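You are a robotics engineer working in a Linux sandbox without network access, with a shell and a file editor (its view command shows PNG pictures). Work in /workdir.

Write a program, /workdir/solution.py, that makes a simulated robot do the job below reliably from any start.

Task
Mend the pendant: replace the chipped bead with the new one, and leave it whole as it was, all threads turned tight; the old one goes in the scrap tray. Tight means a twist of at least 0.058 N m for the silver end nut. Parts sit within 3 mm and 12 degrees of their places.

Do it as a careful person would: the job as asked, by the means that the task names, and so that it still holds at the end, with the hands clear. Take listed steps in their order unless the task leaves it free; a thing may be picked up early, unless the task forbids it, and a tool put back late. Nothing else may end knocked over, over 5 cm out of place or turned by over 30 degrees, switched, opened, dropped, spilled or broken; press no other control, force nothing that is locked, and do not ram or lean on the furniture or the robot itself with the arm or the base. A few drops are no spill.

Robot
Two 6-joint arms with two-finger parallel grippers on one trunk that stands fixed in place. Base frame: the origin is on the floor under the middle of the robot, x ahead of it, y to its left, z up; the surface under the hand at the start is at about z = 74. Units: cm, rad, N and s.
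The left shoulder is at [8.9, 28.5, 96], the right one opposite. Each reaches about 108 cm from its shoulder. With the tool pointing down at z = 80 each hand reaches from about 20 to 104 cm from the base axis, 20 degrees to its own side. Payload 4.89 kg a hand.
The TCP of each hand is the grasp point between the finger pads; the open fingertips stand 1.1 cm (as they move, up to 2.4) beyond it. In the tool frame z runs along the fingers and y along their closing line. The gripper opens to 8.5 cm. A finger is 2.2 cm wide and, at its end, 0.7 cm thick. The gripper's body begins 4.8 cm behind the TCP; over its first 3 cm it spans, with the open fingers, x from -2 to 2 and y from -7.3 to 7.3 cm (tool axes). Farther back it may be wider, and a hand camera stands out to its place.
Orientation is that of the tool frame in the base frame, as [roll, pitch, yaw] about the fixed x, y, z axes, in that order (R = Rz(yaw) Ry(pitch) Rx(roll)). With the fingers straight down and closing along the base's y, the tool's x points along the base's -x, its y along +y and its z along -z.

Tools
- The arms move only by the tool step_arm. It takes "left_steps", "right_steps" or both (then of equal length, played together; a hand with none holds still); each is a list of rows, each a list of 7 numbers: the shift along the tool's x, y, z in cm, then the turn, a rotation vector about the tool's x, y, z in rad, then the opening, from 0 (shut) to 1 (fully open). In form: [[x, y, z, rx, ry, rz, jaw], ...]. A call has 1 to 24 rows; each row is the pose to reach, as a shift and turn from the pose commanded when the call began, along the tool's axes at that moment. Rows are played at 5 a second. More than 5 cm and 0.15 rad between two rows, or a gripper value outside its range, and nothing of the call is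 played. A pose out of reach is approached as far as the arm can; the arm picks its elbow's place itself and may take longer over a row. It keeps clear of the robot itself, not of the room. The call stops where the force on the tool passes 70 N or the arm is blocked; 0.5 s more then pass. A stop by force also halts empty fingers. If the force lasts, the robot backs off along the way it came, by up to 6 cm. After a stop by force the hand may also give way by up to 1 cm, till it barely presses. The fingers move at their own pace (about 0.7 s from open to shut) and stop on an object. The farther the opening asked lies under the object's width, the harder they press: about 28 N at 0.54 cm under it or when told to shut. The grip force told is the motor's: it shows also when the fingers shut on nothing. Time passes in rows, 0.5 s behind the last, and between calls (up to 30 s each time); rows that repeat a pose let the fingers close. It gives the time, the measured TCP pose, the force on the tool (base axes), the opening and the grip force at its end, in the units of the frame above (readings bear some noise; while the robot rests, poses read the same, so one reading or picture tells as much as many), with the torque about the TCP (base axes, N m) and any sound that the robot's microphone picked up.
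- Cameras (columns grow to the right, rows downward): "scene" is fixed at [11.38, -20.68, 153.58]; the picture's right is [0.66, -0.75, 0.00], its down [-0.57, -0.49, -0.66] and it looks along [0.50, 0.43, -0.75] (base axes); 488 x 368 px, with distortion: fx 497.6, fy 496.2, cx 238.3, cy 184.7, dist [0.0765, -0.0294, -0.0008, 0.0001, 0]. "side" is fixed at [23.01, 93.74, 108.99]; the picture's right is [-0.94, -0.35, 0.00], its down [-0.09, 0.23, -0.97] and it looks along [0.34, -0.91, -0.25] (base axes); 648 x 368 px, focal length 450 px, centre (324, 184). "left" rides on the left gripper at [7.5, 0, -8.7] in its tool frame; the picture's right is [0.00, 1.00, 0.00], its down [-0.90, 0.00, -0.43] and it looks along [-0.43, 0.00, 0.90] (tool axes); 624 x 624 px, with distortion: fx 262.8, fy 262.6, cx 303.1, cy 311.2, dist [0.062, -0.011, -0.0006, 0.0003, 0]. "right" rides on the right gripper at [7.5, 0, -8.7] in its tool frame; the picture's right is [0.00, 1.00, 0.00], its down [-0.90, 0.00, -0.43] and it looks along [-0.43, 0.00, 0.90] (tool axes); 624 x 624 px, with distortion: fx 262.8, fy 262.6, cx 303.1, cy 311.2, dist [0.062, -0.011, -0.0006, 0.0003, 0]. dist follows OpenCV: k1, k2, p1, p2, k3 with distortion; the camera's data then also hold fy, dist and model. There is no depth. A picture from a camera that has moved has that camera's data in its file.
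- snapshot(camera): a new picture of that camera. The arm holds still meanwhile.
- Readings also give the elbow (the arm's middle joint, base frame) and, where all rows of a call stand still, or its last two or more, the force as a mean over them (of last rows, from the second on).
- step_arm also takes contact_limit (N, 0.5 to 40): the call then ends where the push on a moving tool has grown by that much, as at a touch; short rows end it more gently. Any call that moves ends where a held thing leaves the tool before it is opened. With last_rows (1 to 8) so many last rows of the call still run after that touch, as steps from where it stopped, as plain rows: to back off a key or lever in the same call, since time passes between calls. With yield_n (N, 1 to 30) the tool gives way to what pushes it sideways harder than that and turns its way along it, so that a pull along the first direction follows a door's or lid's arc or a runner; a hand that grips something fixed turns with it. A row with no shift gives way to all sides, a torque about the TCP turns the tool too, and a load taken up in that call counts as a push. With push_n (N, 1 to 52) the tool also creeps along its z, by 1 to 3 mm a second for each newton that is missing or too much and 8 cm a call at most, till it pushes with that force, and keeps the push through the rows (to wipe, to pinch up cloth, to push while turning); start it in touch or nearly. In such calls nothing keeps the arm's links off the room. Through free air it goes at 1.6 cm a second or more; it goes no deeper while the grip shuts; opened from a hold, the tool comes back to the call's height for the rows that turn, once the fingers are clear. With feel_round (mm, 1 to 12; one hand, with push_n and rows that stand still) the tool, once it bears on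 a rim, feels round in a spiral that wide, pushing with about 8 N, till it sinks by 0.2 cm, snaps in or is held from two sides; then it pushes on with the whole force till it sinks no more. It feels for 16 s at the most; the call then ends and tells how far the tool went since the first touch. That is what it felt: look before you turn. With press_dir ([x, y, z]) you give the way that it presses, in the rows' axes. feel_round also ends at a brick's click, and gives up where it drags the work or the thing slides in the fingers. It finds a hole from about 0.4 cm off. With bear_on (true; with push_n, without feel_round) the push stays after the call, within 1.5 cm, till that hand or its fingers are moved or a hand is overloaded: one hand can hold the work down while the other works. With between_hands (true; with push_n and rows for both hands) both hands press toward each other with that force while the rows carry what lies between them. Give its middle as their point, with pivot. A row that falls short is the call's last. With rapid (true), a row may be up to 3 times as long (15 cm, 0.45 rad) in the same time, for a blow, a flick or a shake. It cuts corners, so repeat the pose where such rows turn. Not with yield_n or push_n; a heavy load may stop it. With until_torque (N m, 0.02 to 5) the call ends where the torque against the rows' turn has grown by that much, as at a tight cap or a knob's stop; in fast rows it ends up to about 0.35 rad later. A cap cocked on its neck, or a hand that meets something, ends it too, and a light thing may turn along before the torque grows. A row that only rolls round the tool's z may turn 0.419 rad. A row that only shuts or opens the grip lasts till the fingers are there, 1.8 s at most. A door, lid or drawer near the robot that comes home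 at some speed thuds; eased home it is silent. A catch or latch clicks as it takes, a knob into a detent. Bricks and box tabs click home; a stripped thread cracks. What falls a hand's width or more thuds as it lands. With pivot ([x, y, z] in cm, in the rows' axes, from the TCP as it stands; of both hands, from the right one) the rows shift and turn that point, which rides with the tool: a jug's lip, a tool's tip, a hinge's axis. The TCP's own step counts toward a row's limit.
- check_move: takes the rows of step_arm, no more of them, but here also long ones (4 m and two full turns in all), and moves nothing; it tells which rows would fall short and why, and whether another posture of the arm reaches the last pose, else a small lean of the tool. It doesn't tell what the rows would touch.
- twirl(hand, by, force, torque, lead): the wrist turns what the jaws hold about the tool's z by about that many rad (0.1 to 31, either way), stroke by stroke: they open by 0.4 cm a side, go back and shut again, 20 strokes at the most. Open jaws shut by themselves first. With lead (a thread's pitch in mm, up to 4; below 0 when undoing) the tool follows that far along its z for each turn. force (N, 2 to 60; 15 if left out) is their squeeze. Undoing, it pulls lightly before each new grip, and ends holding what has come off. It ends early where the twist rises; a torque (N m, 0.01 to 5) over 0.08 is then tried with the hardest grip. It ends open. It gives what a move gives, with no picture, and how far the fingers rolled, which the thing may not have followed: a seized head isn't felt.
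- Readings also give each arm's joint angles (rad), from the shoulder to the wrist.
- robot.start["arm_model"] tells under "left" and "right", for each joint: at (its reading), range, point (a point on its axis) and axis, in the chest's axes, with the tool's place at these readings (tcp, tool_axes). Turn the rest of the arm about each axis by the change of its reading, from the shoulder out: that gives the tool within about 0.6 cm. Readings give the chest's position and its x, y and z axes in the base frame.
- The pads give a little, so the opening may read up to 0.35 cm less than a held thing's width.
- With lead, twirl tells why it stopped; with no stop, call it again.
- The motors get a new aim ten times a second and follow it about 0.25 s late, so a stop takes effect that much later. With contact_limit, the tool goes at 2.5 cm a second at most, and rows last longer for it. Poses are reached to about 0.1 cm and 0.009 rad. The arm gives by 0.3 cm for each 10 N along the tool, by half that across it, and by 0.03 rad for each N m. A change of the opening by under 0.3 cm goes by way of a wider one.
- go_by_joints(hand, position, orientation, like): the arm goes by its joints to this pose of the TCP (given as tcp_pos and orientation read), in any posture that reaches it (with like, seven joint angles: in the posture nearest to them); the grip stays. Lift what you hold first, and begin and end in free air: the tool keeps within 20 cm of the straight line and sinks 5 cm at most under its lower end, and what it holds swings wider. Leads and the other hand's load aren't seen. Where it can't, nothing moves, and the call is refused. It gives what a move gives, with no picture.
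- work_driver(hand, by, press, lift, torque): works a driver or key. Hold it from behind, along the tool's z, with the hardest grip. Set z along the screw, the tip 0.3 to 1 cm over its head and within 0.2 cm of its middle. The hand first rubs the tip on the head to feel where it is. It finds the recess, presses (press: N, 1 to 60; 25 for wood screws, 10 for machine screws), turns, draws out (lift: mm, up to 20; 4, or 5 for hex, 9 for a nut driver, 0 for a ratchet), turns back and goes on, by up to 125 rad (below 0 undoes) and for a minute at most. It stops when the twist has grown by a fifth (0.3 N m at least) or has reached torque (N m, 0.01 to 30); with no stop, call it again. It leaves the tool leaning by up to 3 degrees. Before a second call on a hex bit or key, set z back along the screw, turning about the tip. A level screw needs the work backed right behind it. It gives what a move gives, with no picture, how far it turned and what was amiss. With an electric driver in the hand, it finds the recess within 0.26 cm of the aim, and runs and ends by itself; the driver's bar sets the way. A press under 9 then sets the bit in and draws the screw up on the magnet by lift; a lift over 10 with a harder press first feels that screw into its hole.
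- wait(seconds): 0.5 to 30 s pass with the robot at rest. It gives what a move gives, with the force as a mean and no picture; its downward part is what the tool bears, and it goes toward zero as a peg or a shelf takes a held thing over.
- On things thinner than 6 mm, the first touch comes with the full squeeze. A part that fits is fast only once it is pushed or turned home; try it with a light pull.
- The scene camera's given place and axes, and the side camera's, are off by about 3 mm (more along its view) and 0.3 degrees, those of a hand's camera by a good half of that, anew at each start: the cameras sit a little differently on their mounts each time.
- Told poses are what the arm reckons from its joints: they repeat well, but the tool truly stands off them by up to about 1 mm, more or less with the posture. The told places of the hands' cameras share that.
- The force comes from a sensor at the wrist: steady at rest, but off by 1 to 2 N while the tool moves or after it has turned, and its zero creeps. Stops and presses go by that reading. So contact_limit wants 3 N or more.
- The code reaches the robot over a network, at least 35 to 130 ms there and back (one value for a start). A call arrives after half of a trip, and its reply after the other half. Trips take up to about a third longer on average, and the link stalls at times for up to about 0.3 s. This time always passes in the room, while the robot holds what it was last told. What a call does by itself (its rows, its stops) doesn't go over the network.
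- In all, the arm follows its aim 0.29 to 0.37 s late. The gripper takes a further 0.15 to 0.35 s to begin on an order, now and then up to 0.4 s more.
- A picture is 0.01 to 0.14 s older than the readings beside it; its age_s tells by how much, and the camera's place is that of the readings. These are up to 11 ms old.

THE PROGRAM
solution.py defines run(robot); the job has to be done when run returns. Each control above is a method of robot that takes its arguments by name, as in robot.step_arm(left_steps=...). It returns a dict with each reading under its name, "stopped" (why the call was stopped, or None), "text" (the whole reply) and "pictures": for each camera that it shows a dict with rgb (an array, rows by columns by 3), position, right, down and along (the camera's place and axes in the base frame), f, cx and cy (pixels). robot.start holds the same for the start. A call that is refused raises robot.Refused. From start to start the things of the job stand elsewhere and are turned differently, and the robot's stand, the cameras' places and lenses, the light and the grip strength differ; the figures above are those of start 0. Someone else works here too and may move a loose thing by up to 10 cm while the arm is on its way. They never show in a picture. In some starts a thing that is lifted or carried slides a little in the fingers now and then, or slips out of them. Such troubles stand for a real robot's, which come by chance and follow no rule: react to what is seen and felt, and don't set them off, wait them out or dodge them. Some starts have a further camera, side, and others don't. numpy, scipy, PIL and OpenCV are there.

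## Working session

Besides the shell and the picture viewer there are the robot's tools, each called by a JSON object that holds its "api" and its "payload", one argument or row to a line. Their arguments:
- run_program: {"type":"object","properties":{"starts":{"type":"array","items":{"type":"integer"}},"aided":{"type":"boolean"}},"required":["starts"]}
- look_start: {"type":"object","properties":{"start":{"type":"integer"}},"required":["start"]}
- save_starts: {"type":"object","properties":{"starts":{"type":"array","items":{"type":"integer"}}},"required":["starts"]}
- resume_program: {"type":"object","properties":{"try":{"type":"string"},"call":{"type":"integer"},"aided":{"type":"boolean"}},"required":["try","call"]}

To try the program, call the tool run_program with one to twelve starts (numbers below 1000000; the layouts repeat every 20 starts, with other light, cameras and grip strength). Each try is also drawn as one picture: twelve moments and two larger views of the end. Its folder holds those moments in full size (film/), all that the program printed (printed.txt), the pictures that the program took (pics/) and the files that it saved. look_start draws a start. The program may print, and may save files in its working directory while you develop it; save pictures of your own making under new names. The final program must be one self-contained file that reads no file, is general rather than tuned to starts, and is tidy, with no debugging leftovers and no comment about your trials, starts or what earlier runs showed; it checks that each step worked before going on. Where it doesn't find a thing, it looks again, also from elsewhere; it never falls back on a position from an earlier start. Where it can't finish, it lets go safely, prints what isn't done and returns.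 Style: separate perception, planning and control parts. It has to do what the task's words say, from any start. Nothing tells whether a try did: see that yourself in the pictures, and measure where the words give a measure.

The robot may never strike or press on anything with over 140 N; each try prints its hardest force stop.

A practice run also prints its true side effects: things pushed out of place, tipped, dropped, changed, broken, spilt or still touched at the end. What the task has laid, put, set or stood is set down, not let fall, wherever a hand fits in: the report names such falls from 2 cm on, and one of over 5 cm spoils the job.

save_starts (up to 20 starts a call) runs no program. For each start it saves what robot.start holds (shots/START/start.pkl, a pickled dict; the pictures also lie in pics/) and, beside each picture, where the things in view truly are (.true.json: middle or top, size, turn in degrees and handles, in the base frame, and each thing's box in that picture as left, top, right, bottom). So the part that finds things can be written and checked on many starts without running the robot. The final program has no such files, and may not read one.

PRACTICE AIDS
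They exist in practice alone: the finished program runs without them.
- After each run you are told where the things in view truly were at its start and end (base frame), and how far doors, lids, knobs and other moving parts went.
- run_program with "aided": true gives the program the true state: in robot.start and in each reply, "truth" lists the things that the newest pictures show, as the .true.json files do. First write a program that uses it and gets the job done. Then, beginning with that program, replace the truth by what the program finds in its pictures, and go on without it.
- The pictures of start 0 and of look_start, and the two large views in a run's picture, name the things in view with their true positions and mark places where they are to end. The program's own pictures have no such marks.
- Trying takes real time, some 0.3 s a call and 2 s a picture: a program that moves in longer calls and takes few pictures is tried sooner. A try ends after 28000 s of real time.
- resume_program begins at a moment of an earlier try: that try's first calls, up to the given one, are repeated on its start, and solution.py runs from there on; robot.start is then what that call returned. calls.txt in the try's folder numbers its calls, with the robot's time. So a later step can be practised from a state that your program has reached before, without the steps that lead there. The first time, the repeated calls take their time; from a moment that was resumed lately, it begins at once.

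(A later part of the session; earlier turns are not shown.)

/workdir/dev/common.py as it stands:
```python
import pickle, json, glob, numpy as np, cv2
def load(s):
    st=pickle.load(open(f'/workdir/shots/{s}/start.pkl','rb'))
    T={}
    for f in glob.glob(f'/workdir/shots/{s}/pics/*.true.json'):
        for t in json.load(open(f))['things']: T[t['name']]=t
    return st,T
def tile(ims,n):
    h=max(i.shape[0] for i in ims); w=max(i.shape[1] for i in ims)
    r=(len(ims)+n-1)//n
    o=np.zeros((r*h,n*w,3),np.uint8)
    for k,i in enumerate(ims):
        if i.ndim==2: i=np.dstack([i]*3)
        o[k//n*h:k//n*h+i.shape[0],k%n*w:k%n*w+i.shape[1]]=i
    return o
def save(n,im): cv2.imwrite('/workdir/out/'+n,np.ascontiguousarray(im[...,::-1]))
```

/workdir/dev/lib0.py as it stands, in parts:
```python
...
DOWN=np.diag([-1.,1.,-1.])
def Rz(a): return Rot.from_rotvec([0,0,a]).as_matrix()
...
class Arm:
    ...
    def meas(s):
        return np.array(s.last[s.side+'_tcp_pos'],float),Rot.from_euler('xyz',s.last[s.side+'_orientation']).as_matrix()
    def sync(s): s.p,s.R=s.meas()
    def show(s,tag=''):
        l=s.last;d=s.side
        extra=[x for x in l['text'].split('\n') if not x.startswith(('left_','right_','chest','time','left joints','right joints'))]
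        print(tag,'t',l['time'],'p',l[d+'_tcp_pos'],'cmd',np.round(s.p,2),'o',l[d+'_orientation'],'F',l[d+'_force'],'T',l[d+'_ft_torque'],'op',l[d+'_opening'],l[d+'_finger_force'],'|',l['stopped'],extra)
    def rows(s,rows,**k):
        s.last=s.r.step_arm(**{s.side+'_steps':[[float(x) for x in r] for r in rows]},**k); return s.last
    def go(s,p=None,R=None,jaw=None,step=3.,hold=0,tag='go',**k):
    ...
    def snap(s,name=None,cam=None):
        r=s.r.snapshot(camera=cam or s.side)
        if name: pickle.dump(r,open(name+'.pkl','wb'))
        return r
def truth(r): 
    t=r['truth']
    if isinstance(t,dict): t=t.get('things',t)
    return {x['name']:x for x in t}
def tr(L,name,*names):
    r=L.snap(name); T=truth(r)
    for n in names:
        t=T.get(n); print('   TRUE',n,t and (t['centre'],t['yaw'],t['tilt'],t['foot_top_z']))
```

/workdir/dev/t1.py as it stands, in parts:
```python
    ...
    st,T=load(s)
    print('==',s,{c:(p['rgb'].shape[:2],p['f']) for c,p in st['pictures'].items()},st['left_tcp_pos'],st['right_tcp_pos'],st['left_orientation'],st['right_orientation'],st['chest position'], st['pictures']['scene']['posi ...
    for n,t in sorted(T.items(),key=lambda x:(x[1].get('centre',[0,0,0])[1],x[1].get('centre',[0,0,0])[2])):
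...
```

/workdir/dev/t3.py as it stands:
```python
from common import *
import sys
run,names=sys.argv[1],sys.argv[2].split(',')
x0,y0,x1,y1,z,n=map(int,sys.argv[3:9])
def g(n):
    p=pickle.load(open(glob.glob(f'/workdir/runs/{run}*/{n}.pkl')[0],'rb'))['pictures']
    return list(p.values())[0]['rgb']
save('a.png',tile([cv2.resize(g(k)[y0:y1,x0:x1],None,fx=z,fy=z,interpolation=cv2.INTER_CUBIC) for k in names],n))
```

View /workdir/out/a.png

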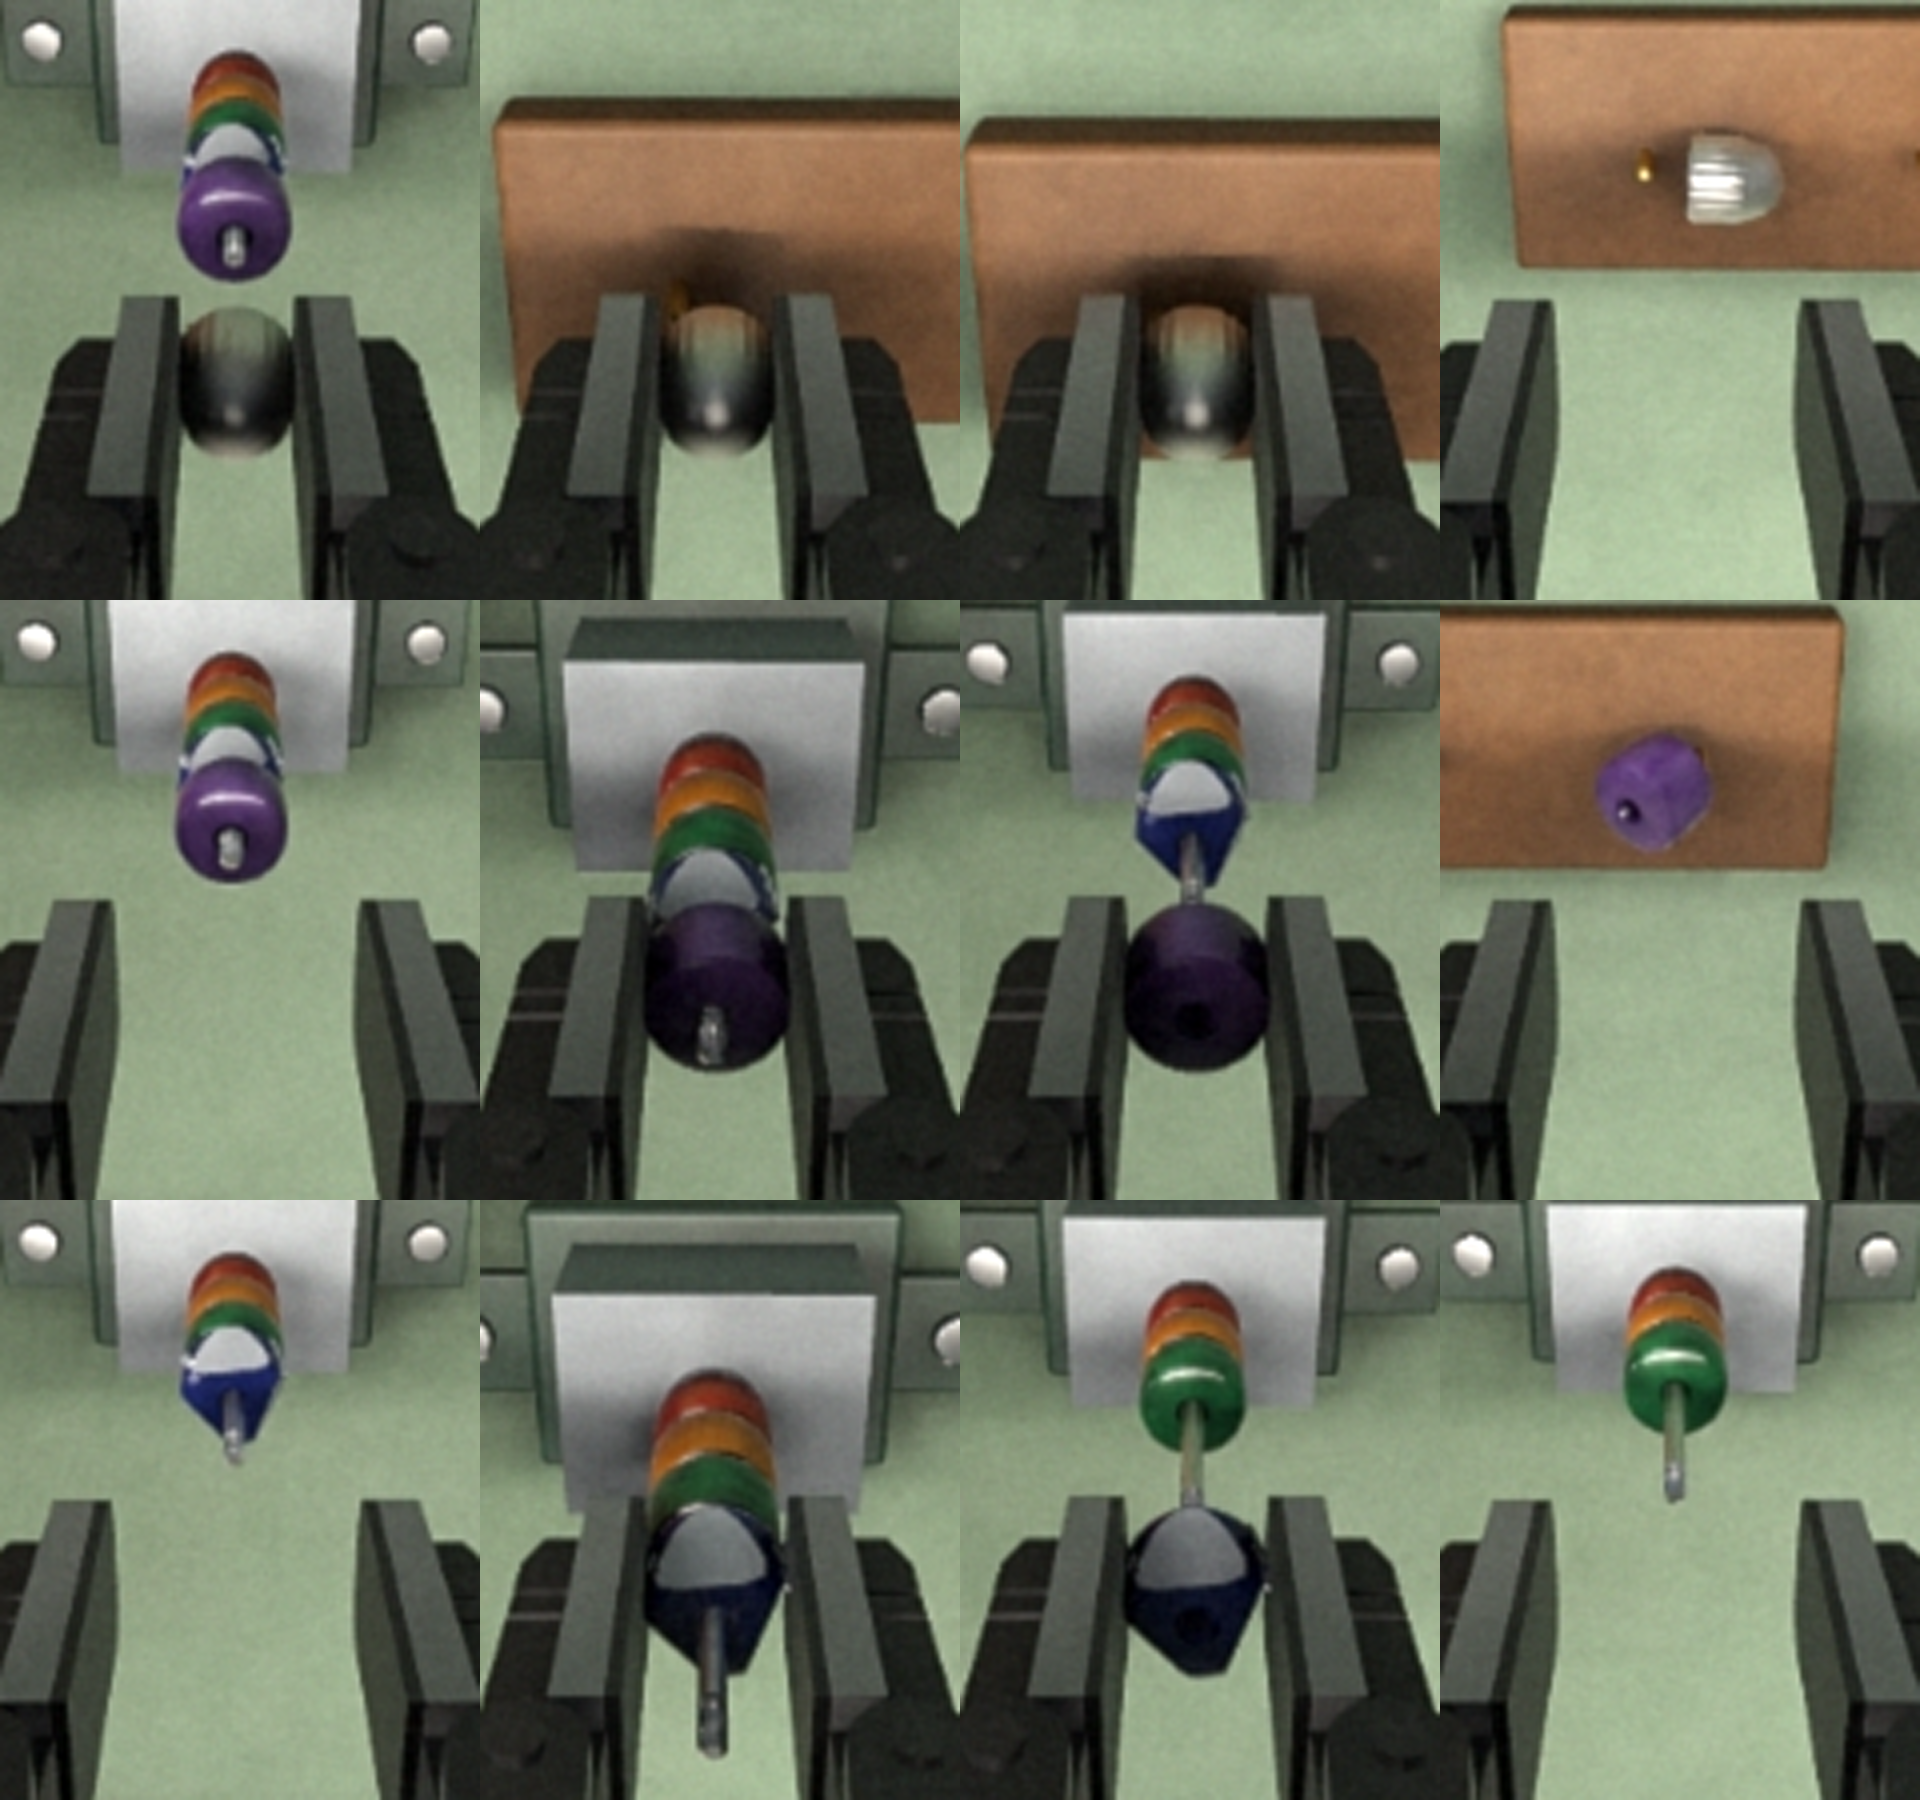

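```bash
cd /workdir; python3 - <<'E'
s=open('dev/lib0.py').read()
s=s.replace("'|',l['stopped'],extra)","'|',[e[:150] for e in extra])")
open('dev/lib0.py','w').write(s)
E
cat dev/lib0.py > solution.py; cat >> solution.py <<'E'
import time
def tq(L,n=4):
    v=[];f=[]
    for i in range(n):
        r=L.r.wait(seconds=.5); v.append(r['left_ft_torque'][2]); f.append(r['left_force'])
    print('    Tz',v,np.round(np.mean(f,0),1),'yaw',r['left_orientation'][2])
def run(robot):
    t0=time.time()
    L=Arm(robot,'left'); N='silver end nut'
    L.go([51,16,92],DOWN,jaw=.3); L.go([51.05,16,86.9]); tq(L,8)
    L.go(jaw=0); tq(L)
    for a in (.05,.1,.15,.2,.3,.5):
        L.go(R=Rz(a)@DOWN); tq(L,3)
    tr(L,'a',N,'purple bead')
    for dz in (.2,.4,0):
        L.go([51.05,16,86.9+dz]); tr(L,'a',N,'purple bead')
    for a in (.2,.1,.05,0,-.05,-.1,-.15,-.2,-.25,-.3,-.4,-.5,-.7,-1):
        L.go(R=Rz(a)@DOWN); tq(L,2)
        if a in (-.1,-.2,-.3,-.5,-1): tr(L,'a',N,'purple bead')
    print(time.time()-t0)
    L.rows([[0,0,0,0,0,-.41*i,0] for i in range(1,9)]); L.show('fast'); tr(L,'a',N,'purple bead')
    L.rows([[0,0,0,0,0,0,.27]]); L.show('open')
    L.rows([[0,0,0,0,0,.41*i,.27] for i in range(1,13)]); L.show('fast')
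    L.rows([[0,0,0,0,0,0,.1]]+[[0,0,0,0,0,-.41*i,.1] for i in range(1,13)]); L.show('fast'); tr(L,'a',N,'purple bead')
    print(time.time()-t0)
E
```

```text
(no output)
```

{"api": "run_program", "payload": {
  "starts": [0],
  "aided": true
}}

```text
start 0: the program ran to its end; ended at 108 s after 99 calls; force stops 0; side effects: barp end is still touched; picture: runs/006_start0/film.png
truly, at the start (base frame, cm): red bead middle [51.0, 16.0, 78.5], turned -90.0 degrees; orange bead middle [51.0, 16.0, 79.8], turned -90.0 degrees; green bead middle [51.0, 16.0, 81.1], turned -90.0 degrees; new bead middle [53.3, 46.3, 74.6], turned -14.0 degrees; purple bead middle [51.0, 16.0, 83.7], turned -90.0 degrees; silver end nut middle [51.0, 16.0, 85.2], turned -90.0 degrees; chipped bead middle [51.0, 16.0, 82.4], turned -90.0 degrees; barp scrap top [47.2, 7.1, 74.4], turned -38.0 degrees; bead board middle [50.0, 33.0, 75.0], turned -90.0 degrees; pendant bar middle [51.0, 16.0, 80.5], turned -90.0 degrees; leaflet middle [82.4, 20.9, 87.3], turned -94.0 degrees; red carnelian stone middle [53.0, 67.0, 74.8], turned -90.0 degrees; scrap tray middle [47.2, 7.1, 75.1], turned -38.0 degrees; purple amethyst stone middle [45.0, 67.0, 74.7], turned -90.0 degrees; teal turquoise stone middle [59.0, 73.0, 74.7], turned -90.0 degrees
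truly, at the end (base frame, cm): red bead middle [51.0, 16.0, 78.5], turned -88.0 degrees; orange bead middle [51.0, 16.0, 79.8], turned -88.0 degrees; green bead middle [51.0, 16.0, 81.1], turned -88.0 degrees; new bead middle [53.3, 46.3, 74.6], turned -14.0 degrees; purple bead middle [51.0, 16.0, 83.7], turned -89.0 degrees; silver end nut middle [51.0, 16.0, 85.3], turned -20.0 degrees; chipped bead middle [51.0, 16.0, 82.4], turned -89.0 degrees; barp scrap top [47.2, 7.1, 74.4], turned -38.0 degrees; scrap tray middle [47.2, 7.1, 75.1], turned -38.0 degrees; bead board middle [50.0, 33.0, 75.0], turned -90.0 degrees; leaflet middle [82.4, 20.9, 87.3], turned -94.0 degrees
.2], -101.0, 0, [84.4, 86.1])
   TRUE purple bead ([51.0, 16.0, 83.7], -93.0, 0, [83.1, 84.4])
go t 77.0 p [50.97, 15.97, 86.92] cmd [51.05 16.   86.9 ] o [-3.14, 0.001, 2.896] F [0.0, -1.0, 1.2] T [0.16, -0.04, 0.08] op 1.48 27.4 | []
    Tz [0.07, 0.05] [-0.1 -0.8  1.5] yaw 2.896
go t 80.3 p [50.97, 15.97, 86.92] cmd [51.05 16.   86.9 ] o [-3.14, 0.002, 2.847] F [0.0, -1.2, 1.3] T [0.18, -0.02, 0.08] op 1.48 28.1 | []
    Tz [0.07, 0.04] [ 0.1 -0.9  1. ] yaw 2.843
   TRUE silver end nut ([51.0, 16.0, 85.2], -107.0, 0, [84.4, 86.1])
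   TRUE purple bead ([51.0, 16.0, 83.7], -94.0, 0, [83.1, 84.4])
go t 83.7 p [50.97, 15.97, 86.92] cmd [51.05 16.   86.9 ] o [-3.14, 0.002, 2.742] F [0.4, -1.3, 0.7] T [0.19, 0.03, 0.08] op 1.48 27.4 | []
    Tz [0.06, 0.04] [ 0.4 -1.2  0.8] yaw 2.742
go t 87.1 p [50.97, 15.97, 86.92] cmd [51.05 16.   86.9 ] o [-3.141, 0.002, 2.646] F [0.0, -1.7, 1.2] T [0.25, -0.03, 0.09] op 1.48 27.4 | []
    Tz [0.07, 0.05] [ 0.2 -2.   1.1] yaw 2.643
   TRUE silver end nut ([51.0, 16.0, 85.2], -118.0, 0, [84.4, 86.1])
   TRUE purple bead ([51.0, 16.0, 83.7], -94.0, 0, [83.1, 84.4])
go t 90.7 p [50.97, 15.98, 86.92] cmd [51.05 16.   86.9 ] o [-3.142, 0.002, 2.442] F [-0.2, -2.0, 1.4] T [0.31, -0.07, 0.02] op 1.48 27.6 | []
    Tz [0.01, 0.01] [-0.2 -1.6  1.3] yaw 2.443
go t 94.3 p [50.97, 15.99, 86.91] cmd [51.05 16.   86.9 ] o [-3.141, 0.002, 2.145] F [-0.8, -2.7, 2.2] T [0.43, -0.15, 0.07] op 1.44 27.7 | []
    Tz [0.05, 0.03] [-0.6 -2.5  1.6] yaw 2.145
   TRUE silver end nut ([51.0, 16.0, 85.2], -129.0, 0, [84.4, 86.1])
   TRUE purple bead ([51.0, 16.0, 83.7], -95.0, 0, [83.1, 84.4])
220.11135339736938
fast t 99.2 p [51.01, 15.99, 86.93] cmd [51.05 16.   86.9 ] o [3.14, 0.0, -0.862] F [1.2, 4.3, 2.5] T [-0.61, 0.25, 0.03] op 1.44 28.0 | []
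   TRUE silver end nut ([51.0, 16.0, 85.2], 58.0, 0, [84.4, 86.1])
   TRUE purple bead ([51.0, 16.0, 83.7], -89.0, 0, [83.1, 84.4])
open t 100.7 p [51.01, 15.99, 86.93] cmd [51.05 16.   86.9 ] o [3.14, 0.002, -0.86] F [1.4, 4.1, -0.3] T [-0.62, 0.24, 0.04] op 2.24 0.1 | []
fast t 103.9 p [51.01, 16.0, 86.91] cmd [51.05 16.   86.9 ] o [-3.138, 0.003, 0.503] F [-1.2, -4.9, 1.8] T [0.73, -0.22, -0.05] op 2.24 0.0 | []
fast t 108.2 p [51.02, 16.01, 86.95] cmd [51.05 16.   86.9 ] o [3.141, 0.002, -0.86] F [0.9, 4.4, 2.5] T [-0.6, 0.21, 0.04] op 1.48 28.3 | []
   TRUE silver end nut ([51.0, 16.0, 85.3], -20.0, 0, [84.4, 86.1])
   TRUE purple bead ([51.0, 16.0, 83.7], -89.0, 0, [83.1, 84.4])
260.0037958621979
```

```bash
cd /workdir; cut -c1-200 runs/006_start0/printed.txt | head -42
```

```text
go t 2.5 p [50.95, 15.99, 91.99] cmd [51. 16. 92.] o [-3.142, 0.005, -3.14] F [0.0, 0.5, 0.7] T [-0.07, 0.0, 0.01] op 2.56 0.0 | []
go t 3.7 p [50.98, 15.99, 86.9] cmd [51.05 16.   86.9 ] o [3.141, 0.0, -3.14] F [0.4, -0.7, 1.3] T [0.09, 0.05, 0.0] op 2.56 0.1 | []
    Tz [0.0, -0.01, 0.0, 0.0, 0.0, 0.0, -0.01, 0.0] [ 0.  -0.3  0.6] yaw -3.14
go t 14.3 p [50.99, 16.0, 86.93] cmd [51.05 16.   86.9 ] o [-3.14, 0.002, -3.14] F [0.0, -0.1, 0.8] T [0.0, 0.0, 0.0] op 1.48 28.7 | []
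    Tz [0.0, 0.0, -0.01, 0.0] [-0.1 -0.3  0.8] yaw -3.14
go t 19.9 p [50.99, 16.0, 86.93] cmd [51.05 16.   86.9 ] o [-3.14, 0.002, -3.095] F [0.0, -0.1, 0.6] T [0.02, -0.02, -0.04] op 1.48 27.6 | []
    Tz [-0.02, -0.02, -0.02] [-0.  -0.1  0.5] yaw -3.093
go t 24.3 p [50.99, 16.0, 86.93] cmd [51.05 16.   86.9 ] o [-3.14, 0.002, -3.045] F [0.1, -0.2, 1.0] T [0.03, 0.0, -0.06] op 1.48 27.6 | []
    Tz [-0.05, -0.04, -0.04] [ 0.2 -0.1  1.1] yaw -3.044
go t 28.7 p [50.99, 16.0, 86.93] cmd [51.05 16.   86.9 ] o [-3.14, 0.002, -2.995] F [0.4, 0.0, 1.1] T [0.01, 0.04, -0.05] op 1.48 27.4 | []
    Tz [-0.04, -0.04, -0.04] [ 0.3 -0.2  0.7] yaw -2.991
go t 33.1 p [50.99, 15.99, 86.93] cmd [51.05 16.   86.9 ] o [-3.14, 0.002, -2.944] F [0.0, 0.5, 0.8] T [-0.06, 0.0, -0.05] op 1.48 27.8 | []
    Tz [-0.04, -0.03, -0.02] [0.1 0.4 0.7] yaw -2.944
go t 37.5 p [50.99, 15.99, 86.93] cmd [51.05 16.   86.9 ] o [-3.14, 0.002, -2.847] F [0.9, 0.1, 0.5] T [-0.02, 0.12, -0.04] op 1.48 27.8 | []
    Tz [-0.03, -0.02, -0.01] [0.8 0.2 0.2] yaw -2.845
go t 42.1 p [50.99, 15.99, 86.93] cmd [51.05 16.   86.9 ] o [-3.14, 0.002, -2.644] F [0.4, 1.5, 0.8] T [-0.22, 0.03, -0.02] op 1.48 27.5 | []
    Tz [-0.02, -0.01, -0.01] [0.7 1.6 0.7] yaw -2.646
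   TRUE silver end nut ([51.0, 16.0, 85.2], -62.0, 0, [84.4, 86.1])
   TRUE purple bead ([51.0, 16.0, 83.7], -86.0, 0, [83.1, 84.4])
go t 46.6 p [50.99, 15.98, 86.97] cmd [51.05 16.   87.1 ] o [-3.14, 0.002, -2.646] F [0.8, 1.8, -1.6] T [-0.26, 0.08, 0.0] op 1.48 27.9 | []
   TRUE silver end nut ([51.0, 16.0, 85.3], -62.0, 0, [84.4, 86.1])
   TRUE purple bead ([51.0, 16.0, 83.8], -87.0, 0, [83.1, 84.4])
go t 47.8 p [51.0, 15.99, 87.27] cmd [51.05 16.   87.3 ] o [-3.14, 0.002, -2.644] F [0.3, 1.2, -1.2] T [-0.17, 0.07, -0.02] op 1.48 27.4 | []
   TRUE silver end nut ([51.0, 16.0, 85.5], -62.0, 0, [84.7, 86.4])
   TRUE purple bead ([51.0, 16.0, 84.0], -87.0, 0, [83.4, 84.7])
go t 48.9 p [50.98, 15.97, 86.96] cmd [51.05 16.   86.9 ] o [-3.14, 0.002, -2.644] F [0.5, 0.9, 0.7] T [-0.16, 0.08, 0.01] op 1.48 28.2 | []
   TRUE silver end nut ([51.0, 16.0, 85.2], -62.0, 0, [84.4, 86.1])
   TRUE purple bead ([51.0, 16.0, 83.7], -87.0, 0, [83.1, 84.4])
go t 50.5 p [50.97, 15.97, 86.92] cmd [51.05 16.   86.9 ] o [-3.14, 0.002, -2.943] F [0.4, 0.7, 0.6] T [-0.09, 0.04, 0.07] op 1.48 28.3 | []
    Tz [0.06, 0.04] [0.2 0.4 0.4] yaw -2.943
go t 53.7 p [50.97, 15.97, 86.92] cmd [51.05 16.   86.9 ] o [-3.14, 0.002, -3.037] F [-0.1, 0.4, 1.0] T [-0.06, -0.03, 0.05] op 1.48 28.4 | []
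    Tz [0.05, 0.03] [0.1 0.2 1.2] yaw -3.038
go t 57.0 p [50.97, 15.97, 86.92] cmd [51.05 16.   86.9 ] o [-3.14, 0.002, -3.089] F [0.0, 0.1, 0.7] T [-0.02, 0.0, 0.07] op 1.48 27.5 | []
    Tz [0.05, 0.04] [0.2 0.3 0.3] yaw -3.089
go t 60.3 p [50.97, 15.97, 86.92] cmd [51.05 16.   86.9 ] o [-3.14, 0.001, -3.14] F [0.3, -0.9, 0.7] T [0.13, 0.02, 0.06] op 1.48 27.7 | []
    Tz [0.05, 0.03] [ 0.2 -0.4  0.8] yaw -3.141
go t 63.5 p [50.97, 15.97, 86.92] cmd [51.05 16.   86.9 ] o [-3.14, 0.002, 3.094] F [0.5, 0.1, 0.6] T [-0.01, 0.05, 0.07] op 1.48 27.5 | []
    Tz [0.03, 0.04] [0.4 0.  0.9] yaw 3.094
go t 66.9 p [50.97, 15.97, 86.92] cmd [51.05 16.   86.9 ] o [-3.14, 0.002, 3.045] F [0.4, -0.1, 1.1] T [0.03, 0.05, 0.06] op 1.48 27.8 | []
    Tz [0.05, 0.03] [ 0.3 -0.2  0.8] yaw 3.042
   TRUE silver end nut ([51.0, 16.0, 85.2], -96.0, 0, [84.4, 86.1])
   TRUE purple bead ([51.0, 16.0, 83.7], -93.0, 0, [83.1, 84.4])
```

```bash
cd /workdir; cat >> dev/lib0.py <<'E'
def tt(L,*names):
    T=truth(L.last)
    print('   TRUE',[(n[:6],T[n]['centre'],T[n]['yaw'],T[n]['tilt']) for n in names if n in T])
    return T
def quiet(L):
    def show(tag=''):
        l=L.last;d=L.side
        extra=[x[:170] for x in l['text'].split('\n') if not x.startswith(('left','right','chest','time'))]
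        if tag!='go' or extra: print(tag,l['time'],l[d+'_tcp_pos'],'yaw',l[d+'_orientation'][2],'F',l[d+'_force'],'T',l[d+'_ft_torque'],'op',l[d+'_opening'],l[d+'_finger_force'],extra or '')
    L.show=show
def fine(L,p):
    p=np.array(p,float); L.go(p)
    for i in range(3):
        e=p-L.meas()[0]
        if np.abs(e[:2]).max()<.016: break
        L.go(L.p+e)
    print('fine',i,np.round(p-L.meas()[0],2),np.round(L.p-p,2))
E
cat dev/lib0.py > solution.py; cat >> solution.py <<'E'
import time
def run(robot):
    t0=time.time()
    L=Arm(robot,'left'); L.jaw=0.08; quiet(L)
    N='silver end nut';P='purple bead';B='pendant bar'
    L.go(L.p+[0,0,2]); L.go([51,16,90],DOWN); L.snap()
    L.go([44,24,90]); L.go([44,24,77.3]); tt(L,N)
    L.go([44,24,76.2],step=.2,contact_limit=4); tt(L,N)
    L.go(jaw=.35); L.go([44,24,80]); tr(L,'d',N)
    L.go([44,24,90]); L.go([51,16,90])
    fine(L,[51,16,85.6]); L.go(jaw=.1); L.snap()
    L.go([51,16,88.2],step=.5); tt(L,P)
    for off in ([0,0],[.08,0],[.14,0],[.2,0],[-.14,0],[0,.14],[0,-.14]):
        fine(L,[51+off[0],16+off[1],87.9]); L.go(L.p-[0,0,1.2],step=.15,contact_limit=3,tag='ins%s'%off); tt(L,P,B)
        L.go(L.p+[0,0,1.4],step=.5)
    fine(L,[51.3,16,87.7]); L.rows([[0,0,0,0,0,0,L.jaw]]*3,push_n=3,feel_round=4); L.sync(); L.show('feel'); print(L.last['text'][-400:]); tt(L,P,B)
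    L.go([51,16,85.6]); L.go(jaw=.35); L.go([51,16,90]); tr(L,'e',P,B)
    L.go([44,24,90]); fine(L,[44,24,76.5]); L.go(jaw=.08); L.go([44,24,90]); L.go([51,16,90]); tr(L,'f',N)
    for off in ([0,0],[.06,0],[.12,0],[.2,0],[-.12,0],[0,.12],[0,-.12]):
        fine(L,[51+off[0],16+off[1],87.9]); L.go(L.p-[0,0,1.2],step=.15,contact_limit=3,tag='ins%s'%off); tt(L,N,B)
        L.go(L.p+[0,0,1.],step=.5); tt(L,N,B)
    fine(L,[51,16,87.9])
    print('real',time.time()-t0)
E
```

```text
(no output)
```

{"api": "resume_program", "payload": {
  "try": "004_start0",
  "call": 15,
  "aided": true
}}

```text
start 0: the program ran to its end; ended at 376 s after 115 calls; force stops 0; side effects: none; picture: runs/007_start0/film.png
truly, at the start (base frame, cm): red bead middle [51.0, 16.0, 78.5], turned -90.0 degrees; orange bead middle [51.0, 16.0, 79.8], turned -90.0 degrees; green bead middle [51.0, 16.0, 81.1], turned -90.0 degrees; new bead middle [53.3, 46.3, 74.6], turned -14.0 degrees; purple bead middle [51.0, 16.0, 83.7], turned -90.0 degrees; silver end nut middle [51.0, 16.0, 85.2], turned -90.0 degrees; chipped bead middle [51.0, 16.0, 82.4], turned -90.0 degrees; barp scrap top [47.2, 7.1, 74.4], turned -38.0 degrees; bead board middle [50.0, 33.0, 75.0], turned -90.0 degrees; pendant bar middle [51.0, 16.0, 80.5], turned -90.0 degrees; leaflet middle [82.4, 20.9, 87.3], turned -94.0 degrees; red carnelian stone middle [53.0, 67.0, 74.8], turned -90.0 degrees; scrap tray middle [47.2, 7.1, 75.1], turned -38.0 degrees; purple amethyst stone middle [45.0, 67.0, 74.7], turned -90.0 degrees; teal turquoise stone middle [59.0, 73.0, 74.7], turned -90.0 degrees
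truly, at the end (base frame, cm): red bead middle [51.0, 16.0, 78.5], turned -89.0 degrees; orange bead middle [51.0, 16.0, 79.8], turned -89.0 degrees; green bead middle [51.0, 16.0, 81.1], turned -89.0 degrees; new bead middle [53.3, 46.3, 74.6], turned -14.0 degrees; purple bead middle [63.1, 16.1, 74.6], turned -70.0 degrees; silver end nut middle [38.7, 17.8, 74.8], turned 147.0 degrees; chipped bead middle [51.0, 16.0, 82.4], turned -89.0 degrees; barp scrap top [47.2, 7.1, 74.4], turned -38.0 degrees; pendant bar middle [51.0, 16.0, 80.5], turned -90.0 degrees; scrap tray middle [47.2, 7.1, 75.1], turned -38.0 degrees; bead board middle [50.0, 33.0, 75.0], turned -90.0 degrees; leaflet middle [82.4, 20.9, 87.3], turned -94.0 degrees
1 0.04 0.21]
   TRUE silver end nut ([38.7, 17.8, 74.8], 147.0, 0, [74.0, 75.7])
fine 1 [ 0.01  0.   -0.04] [ 0.   -0.02  0.18]
ins[0, 0] 329.7 [50.97, 16.02, 86.75] yaw -3.138 F [-0.4, 0.1, 0.7] T [-0.02, -0.06, 0.01] op 0.69 0.0 
   TRUE [('silver', [38.7, 17.8, 74.8], 147.0, 0), ('pendan', [51.0, 16.0, 80.5], -90.0, 0)]
   TRUE [('silver', [38.7, 17.8, 74.8], 147.0, 0), ('pendan', [51.0, 16.0, 80.5], -90.0, 0)]
fine 2 [-0.03  0.01 -0.09] [0.01 0.02 0.2 ]
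ins[0.06, 0] 337.1 [51.04, 16.05, 86.77] yaw -3.138 F [-0.5, -0.6, 0.2] T [0.08, -0.08, 0.0] op 0.69 0.1 
   TRUE [('silver', [38.7, 17.8, 74.8], 147.0, 0), ('pendan', [51.0, 16.0, 80.5], -90.0, 0)]
   TRUE [('silver', [38.7, 17.8, 74.8], 147.0, 0), ('pendan', [51.0, 16.0, 80.5], -90.0, 0)]
fine 2 [ 0.    0.05 -0.03] [ 0.02 -0.05  0.16]
ins[0.12, 0] 344.6 [51.09, 15.96, 86.75] yaw -3.138 F [0.3, 0.0, 0.2] T [0.01, 0.04, 0.01] op 0.69 0.0 
   TRUE [('silver', [38.7, 17.8, 74.8], 147.0, 0), ('pendan', [51.0, 16.0, 80.5], -90.0, 0)]
   TRUE [('silver', [38.7, 17.8, 74.8], 147.0, 0), ('pendan', [51.0, 16.0, 80.5], -90.0, 0)]
fine 2 [ 0.02 -0.01  0.  ] [ 0.06 -0.03  0.17]
ins[0.2, 0] 352.0 [51.21, 15.96, 86.74] yaw -3.138 F [-0.1, 0.5, 0.6] T [-0.07, -0.01, 0.01] op 0.69 0.0 
   TRUE [('silver', [38.7, 17.8, 74.8], 147.0, 0), ('pendan', [51.0, 16.0, 80.5], -90.0, 0)]
   TRUE [('silver', [38.7, 17.8, 74.8], 147.0, 0), ('pendan', [51.0, 16.0, 80.5], -90.0, 0)]
fine 0 [0.01 0.01 0.1 ] [0. 0. 0.]
ins[-0.12, 0] 356.4 [50.9, 15.96, 86.61] yaw -3.138 F [0.1, 0.2, 1.0] T [-0.03, 0.02, 0.0] op 0.69 0.1 
   TRUE [('silver', [38.7, 17.8, 74.8], 147.0, 0), ('pendan', [51.0, 16.0, 80.5], -90.0, 0)]
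   TRUE [('silver', [38.7, 17.8, 74.8], 147.0, 0), ('pendan', [51.0, 16.0, 80.5], -90.0, 0)]
fine 2 [-0.02  0.    0.  ] [0.06 0.   0.16]
ins[0, 0.12] 363.8 [51.01, 16.1, 86.72] yaw -3.138 F [0.8, 0.0, 0.6] T [0.01, 0.12, 0.01] op 0.69 0.1 
   TRUE [('silver', [38.7, 17.8, 74.8], 147.0, 0), ('pendan', [51.0, 16.0, 80.5], -90.0, 0)]
   TRUE [('silver', [38.7, 17.8, 74.8], 147.0, 0), ('pendan', [51.0, 16.0, 80.5], -90.0, 0)]
fine 2 [-0.06  0.02  0.05] [ 0.05 -0.01  0.13]
ins[0, -0.12] 371.2 [51.05, 15.86, 86.73] yaw -3.138 F [-0.3, -0.6, -0.3] T [0.07, -0.03, 0.0] op 0.69 0.1 
   TRUE [('silver', [38.7, 17.8, 74.8], 147.0, 0), ('pendan', [51.0, 16.0, 80.5], -90.0, 0)]
   TRUE [('silver', [38.7, 17.8, 74.8], 147.0, 0), ('pendan', [51.0, 16.0, 80.5], -90.0, 0)]
fine 2 [-0.03 -0.02  0.04] [-0.01 -0.03  0.16]
real 245.63729691505432
```

```bash
cd /workdir; sed 's/(left hand): the force on the tool changed.*//' runs/007_start0/printed.txt | cut -c1-330 | head -42
```

```text
   TRUE [('silver', [43.9, 24.0, 75.6], 169.0, 0)]
go 226.5 [43.95, 24.05, 76.54] yaw -3.138 F [0.3, -0.2, 0.8] T [-0.02, 0.02, 0.0] op 1.48 28.1 ["stopped in row 6 
   TRUE [('silver', [44.0, 24.0, 74.8], 169.0, 0)]
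   TRUE silver end nut ([44.0, 24.0, 74.8], 169.0, 0, [74.0, 75.7])
fine 1 [-0.01 -0.01 -0.04] [-0.02  0.12  0.06]
   TRUE [('purple', [51.0, 15.9, 86.3], -88.0, 0)]
fine 2 [0.08 0.05 0.08] [-0.05  0.09  0.02]
ins[0, 0] 244.3 [50.93, 15.95, 86.71] yaw -3.138 F [-0.2, 0.1, 0.1] T [-0.02, -0.05, 0.01] op 1.81 25.3 
   TRUE [('purple', [50.9, 15.9, 84.8], -88.0, 0), ('pendan', [51.0, 16.0, 80.5], -88.0, 0)]
fine 2 [-0.07 -0.01 -0.07] [0.04 0.1  0.1 ]
ins[0.08, 0] 251.9 [51.13, 16.02, 86.75] yaw -3.138 F [0.2, 0.3, 0.3] T [-0.04, 0.04, 0.01] op 1.81 25.8 
   TRUE [('purple', [51.1, 16.0, 84.9], -88.0, 0), ('pendan', [51.0, 16.0, 80.5], -88.0, 1)]
fine 1 [ 0.   -0.01  0.09] [0.01 0.13 0.  ]
ins[0.14, 0] 257.6 [51.11, 15.99, 86.66] yaw -3.138 F [0.5, 0.2, 0.2] T [-0.02, 0.07, 0.01] op 1.81 25.0 
   TRUE [('purple', [51.1, 16.0, 84.7], -88.0, 0), ('pendan', [51.0, 16.0, 80.5], -88.0, 1)]
fine 2 [-0.06  0.02  0.09] [ 0.03  0.1  -0.01]
ins[0.2, 0] 264.2 [51.29, 15.97, 87.61] yaw -3.138 F [-0.3, 0.1, 0.1] T [0.0, -0.04, -0.02] op 1.81 25.8 ["stopped in row 4 
   TRUE [('purple', [51.3, 16.0, 85.7], -88.0, 0), ('pendan', [51.0, 16.0, 80.5], -88.0, 0)]
fine 2 [-0.04  0.07  0.12] [ 0.11 -0.02 -0.05]
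ins[-0.14, 0] 271.8 [50.93, 15.98, 86.66] yaw -3.138 F [-0.5, -0.3, 0.0] T [0.04, -0.08, 0.01] op 1.81 26.0 
   TRUE [('purple', [50.9, 16.0, 84.8], -88.0, 0), ('pendan', [51.0, 16.0, 80.5], -88.0, 0)]
fine 2 [ 0.07  0.   -0.02] [ 0.04 -0.01  0.01]
ins[0, 0.14] 279.5 [50.93, 16.13, 86.72] yaw -3.138 F [-0.5, -0.4, 0.8] T [0.04, -0.08, 0.0] op 1.81 25.4 
   TRUE [('purple', [50.9, 16.1, 84.8], -88.0, 0), ('pendan', [51.0, 16.0, 80.5], -89.0, 1)]
fine 2 [-0.01  0.03  0.  ] [ 0.1  -0.02  0.  ]
ins[0, -0.14] 287.0 [51.04, 15.83, 86.72] yaw -3.138 F [0.5, 0.3, 0.3] T [-0.03, 0.07, 0.01] op 1.81 26.0 
   TRUE [('purple', [51.0, 15.8, 84.8], -88.0, 0), ('pendan', [51.0, 15.9, 80.5], -89.0, 1)]
fine 2 [ 0.01  0.09 -0.01] [ 0.05 -0.1   0.01]
feel 309.8 [51.35, 15.98, 87.63] yaw -3.14 F [0.8, -1.0, 2.5] T [0.12, 0.11, 0.0] op 1.81 25.6 ['the left tool went since the first touch: [0.05, 0.08, 0.0]']
_torque: [-0.01, 0.07, -0.01]
right_opening: 8.53
right_finger_force: 0.0
right_joint angles: [0.36, 0.202, 0.0, 1.438, 1.641, 1.571, 0.358]
right_elbow: [13.77, -38.29, 137.59]
left joints allow a turn about the tool's z of: [3.316, -2.793]
the left tool went since the first touch: [0.05, 0.08, 0.0]
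chest position: [0.0, -0.01, 96.0]
chest axes: [[1.0, 0.0, 0.0], [0.0, 1.0, 0.0], [0.0, 0.0, 1.0]]
   TRUE [('purple', [51.3, 16.0, 85.7], -88.0, 0), ('pendan', [50.9, 16.1, 80.5], -90.0, 2)]
go 313.0 [51.31, 16.01, 85.84] yaw -3.138 F [0.1, -0.2, 0.3] T [0.04, 0.02, -0.01] op 3.04 0.0 ['heard: thud']
   TRUE purple bead ([63.1, 16.1, 74.6], -70.0, 0, [74.0, 75.3])
   TRUE pendant bar ([51.0, 16.0, 80.5], -90.0, 0, [76.0, 85.1])
```

```bash
cd /workdir; sed 's/(left hand): the force on the tool changed.*//' runs/007_start0/printed.txt | cut -c1-330 | sed -n 43,45p; cd dev; python3 t3.py 007 d,e,f 0 0 624 450 1 3
```

```text
fine 2 [ 0.02 -0.01 -0.05] [0.01 0.04 0.21]
   TRUE silver end nut ([38.7, 17.8, 74.8], 147.0, 0, [74.0, 75.7])
fine 1 [ 0.01  0.   -0.04] [ 0.   -0.02  0.18]
```

View /workdir/out/a.png

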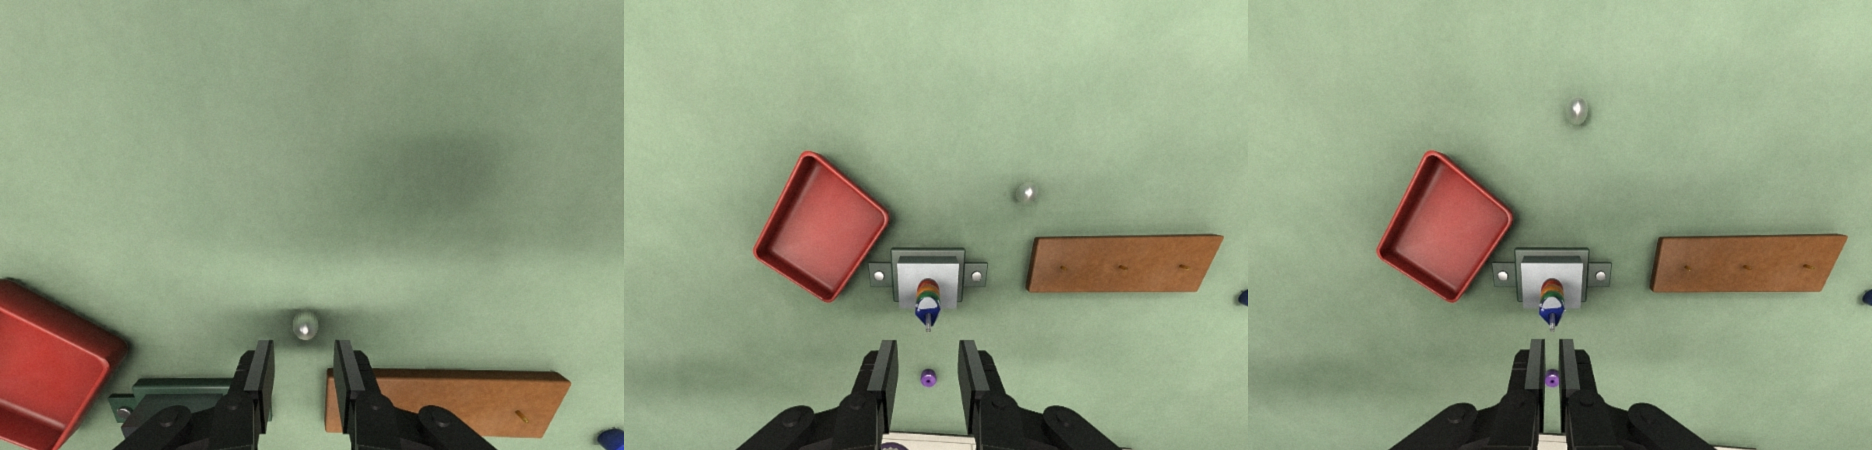

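```bash
cd /workdir; cat dev/lib0.py > solution.py; cat >> solution.py <<'E'
import time
def run(robot):
    t0=time.time()
    L=Arm(robot,'left'); L.jaw=0.08; L.show=lambda tag='':None
    N='silver end nut';P='purple bead';B='pendant bar'
    def rep(tag):
        T=truth(L.last); print(tag,L.last['left_tcp_pos'],np.round(L.p,2),L.last['left_force'],bool(L.last['stopped']),T[N]['centre'],T[N]['tilt'],T[B]['centre'],T[B]['tilt'])
    L.go(L.p+[0,0,2]); L.go([51,16,90],DOWN); L.snap()
    for off in ([0,0],[.1,0],[.17,0],[.25,0],[-.1,0],[-.17,0],[0,.12],[0,.2],[0,-.15],[0,-.23]):
        L.go([51+off[0],16+off[1],88.6]); L.go([51+off[0],16+off[1],87.9]); print(L.last['left_tcp_pos'],end=' ')
        L.go(L.p-[0,0,1.2],step=.15,contact_limit=3); rep(off)
        L.go(L.p+[0,0,1.],step=.5)
    L.go([50,28,90]); L.go([50,28,80]); L.snap()
    for off in ([0,0],[.1,0],[.17,0],[.25,0],[-.1,0],[-.17,0],[0,.12],[0,.2]):
        L.go([50+off[0],28+off[1],79.6]); L.go([50+off[0],28+off[1],78.9]); print(L.last['left_tcp_pos'],end=' ')
        L.go(L.p-[0,0,1.7],step=.15,contact_limit=3); T=truth(L.last); print(off,L.last['left_tcp_pos'],T[N]['centre'],T[N]['tilt'],T['bead board']['centre'])
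        L.go(L.p+[0,0,1.3],step=.5)
    print('real',time.time()-t0)
E
```

```text
(no output)
```

{"api": "resume_program", "payload": {
  "try": "004_start0",
  "call": 15,
  "aided": true
}}

```text
start 0: the program ran to its end; ended at 319 s after 78 calls; force stops 0; side effects: barp end is still touched; picture: runs/008_start0/film.png
truly, at the start (base frame, cm): red bead middle [51.0, 16.0, 78.5], turned -90.0 degrees; orange bead middle [51.0, 16.0, 79.8], turned -90.0 degrees; green bead middle [51.0, 16.0, 81.1], turned -90.0 degrees; new bead middle [53.3, 46.3, 74.6], turned -14.0 degrees; purple bead middle [51.0, 16.0, 83.7], turned -90.0 degrees; silver end nut middle [51.0, 16.0, 85.2], turned -90.0 degrees; chipped bead middle [51.0, 16.0, 82.4], turned -90.0 degrees; barp scrap top [47.2, 7.1, 74.4], turned -38.0 degrees; bead board middle [50.0, 33.0, 75.0], turned -90.0 degrees; pendant bar middle [51.0, 16.0, 80.5], turned -90.0 degrees; leaflet middle [82.4, 20.9, 87.3], turned -94.0 degrees; red carnelian stone middle [53.0, 67.0, 74.8], turned -90.0 degrees; scrap tray middle [47.2, 7.1, 75.1], turned -38.0 degrees; purple amethyst stone middle [45.0, 67.0, 74.7], turned -90.0 degrees; teal turquoise stone middle [59.0, 73.0, 74.7], turned -90.0 degrees
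truly, at the end (base frame, cm): red bead middle [51.0, 16.0, 78.5], turned -88.0 degrees; orange bead middle [51.0, 16.0, 79.8], turned -88.0 degrees; green bead middle [51.0, 16.0, 81.1], turned -88.0 degrees; new bead middle [53.3, 46.3, 74.6], turned -14.0 degrees; purple bead middle [51.0, 16.0, 83.7], turned -88.0 degrees; silver end nut middle [50.0, 28.2, 78.1], turned 174.0 degrees; chipped bead middle [51.0, 16.0, 82.4], turned -88.0 degrees; barp scrap top [47.2, 7.1, 74.4], turned -38.0 degrees; bead board middle [49.9, 33.0, 75.0], turned -90.0 degrees; pendant bar middle [51.0, 16.0, 80.5], turned -89.0 degrees; scrap tray middle [47.2, 7.1, 75.1], turned -38.0 degrees; leaflet middle [82.4, 20.9, 87.3], turned -94.0 degrees; purple amethyst stone middle [45.0, 67.0, 74.7], turned -90.0 degrees
[50.99, 16.01, 87.88] [0, 0] [50.99, 16.01, 87.22] [50.99 16.01 87.22] [-0.2, 0.5, 0.3] True [51.0, 16.0, 85.5] 0 [51.0, 16.0, 80.5] 0
[51.14, 16.02, 87.88] [0.1, 0] [51.1, 16.03, 87.2] [51.1  16.03 87.2 ] [-0.1, 0.4, 1.0] True [51.1, 16.0, 85.5] 1 [51.1, 16.0, 80.5] 1
[51.14, 15.99, 87.89] [0.17, 0] [51.14, 16.02, 87.22] [51.14 16.02 87.22] [0.2, -0.3, 0.9] True [51.2, 16.0, 85.5] 1 [51.1, 16.0, 80.5] 1
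[51.25, 15.99, 87.89] [0.25, 0] [51.23, 15.98, 87.21] [51.23 15.98 87.21] [0.1, 0.1, 1.0] True [51.3, 16.0, 85.5] 2 [51.1, 16.0, 80.5] 2
[50.92, 15.94, 87.91] [-0.1, 0] [50.96, 15.94, 87.2] [50.96 15.94 87.2 ] [-0.4, -0.1, 1.1] True [51.0, 15.9, 85.5] 0 [51.0, 16.0, 80.5] 0
[50.79, 15.99, 87.95] [-0.17, 0] [50.84, 16.02, 87.2] [50.84 16.02 87.2 ] [0.1, -0.6, 0.2] True [50.9, 16.0, 85.5] 1 [50.9, 16.0, 80.5] 1
[50.98, 16.14, 87.88] [0, 0.12] [51.02, 16.11, 87.2] [51.02 16.11 87.2 ] [0.4, -0.4, 0.1] True [51.0, 16.1, 85.5] 0 [51.0, 16.1, 80.5] 1
[50.98, 16.22, 87.95] [0, 0.2] [50.96, 16.16, 87.22] [50.96 16.16 87.22] [0.3, -0.9, 0.5] True [51.0, 16.2, 85.5] 1 [51.0, 16.1, 80.5] 1
[50.93, 15.98, 87.92] [0, -0.15] [50.96, 15.95, 87.2] [50.96 15.95 87.2 ] [0.2, 1.5, 0.4] True [51.0, 15.9, 85.5] 0 [51.0, 16.0, 80.5] 0
[51.02, 15.78, 87.98] [0, -0.23] [50.99, 15.8, 87.22] [50.99 15.8  87.22] [0.2, 0.4, 0.5] True [51.0, 15.8, 85.5] 1 [51.0, 15.9, 80.5] 1
[49.96, 27.92, 78.92] [0, 0] [49.97, 27.91, 77.72] [50.0, 27.9, 76.0] 1 [50.0, 33.0, 75.0]
[50.12, 28.06, 78.89] [0.1, 0] [50.11, 28.03, 78.53] [50.1, 28.0, 76.8] 1 [50.0, 33.0, 75.0]
[50.2, 27.98, 78.91] [0.17, 0] [50.23, 27.99, 78.58] [50.3, 28.0, 76.9] 1 [50.0, 33.0, 75.0]
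[50.17, 27.98, 78.92] [0.25, 0] [50.23, 27.98, 78.58] [50.3, 28.0, 76.9] 1 [50.0, 33.0, 75.0]
[49.9, 27.99, 78.87] [-0.1, 0] [49.89, 28.05, 77.72] [49.9, 28.0, 76.0] 1 [49.9, 33.0, 75.0]
[49.79, 27.95, 78.94] [-0.17, 0] [49.84, 27.97, 77.72] [49.9, 27.9, 76.0] 1 [49.9, 33.0, 75.0]
[50.01, 28.11, 78.89] [0, 0.12] [50.02, 28.09, 78.57] [50.1, 28.1, 76.9] 1 [49.9, 33.0, 75.0]
[50.0, 28.22, 78.9] [0, 0.2] [50.03, 28.22, 78.57] [50.0, 28.2, 76.9] 1 [49.9, 33.0, 75.0]
real 260.0500693321228
```

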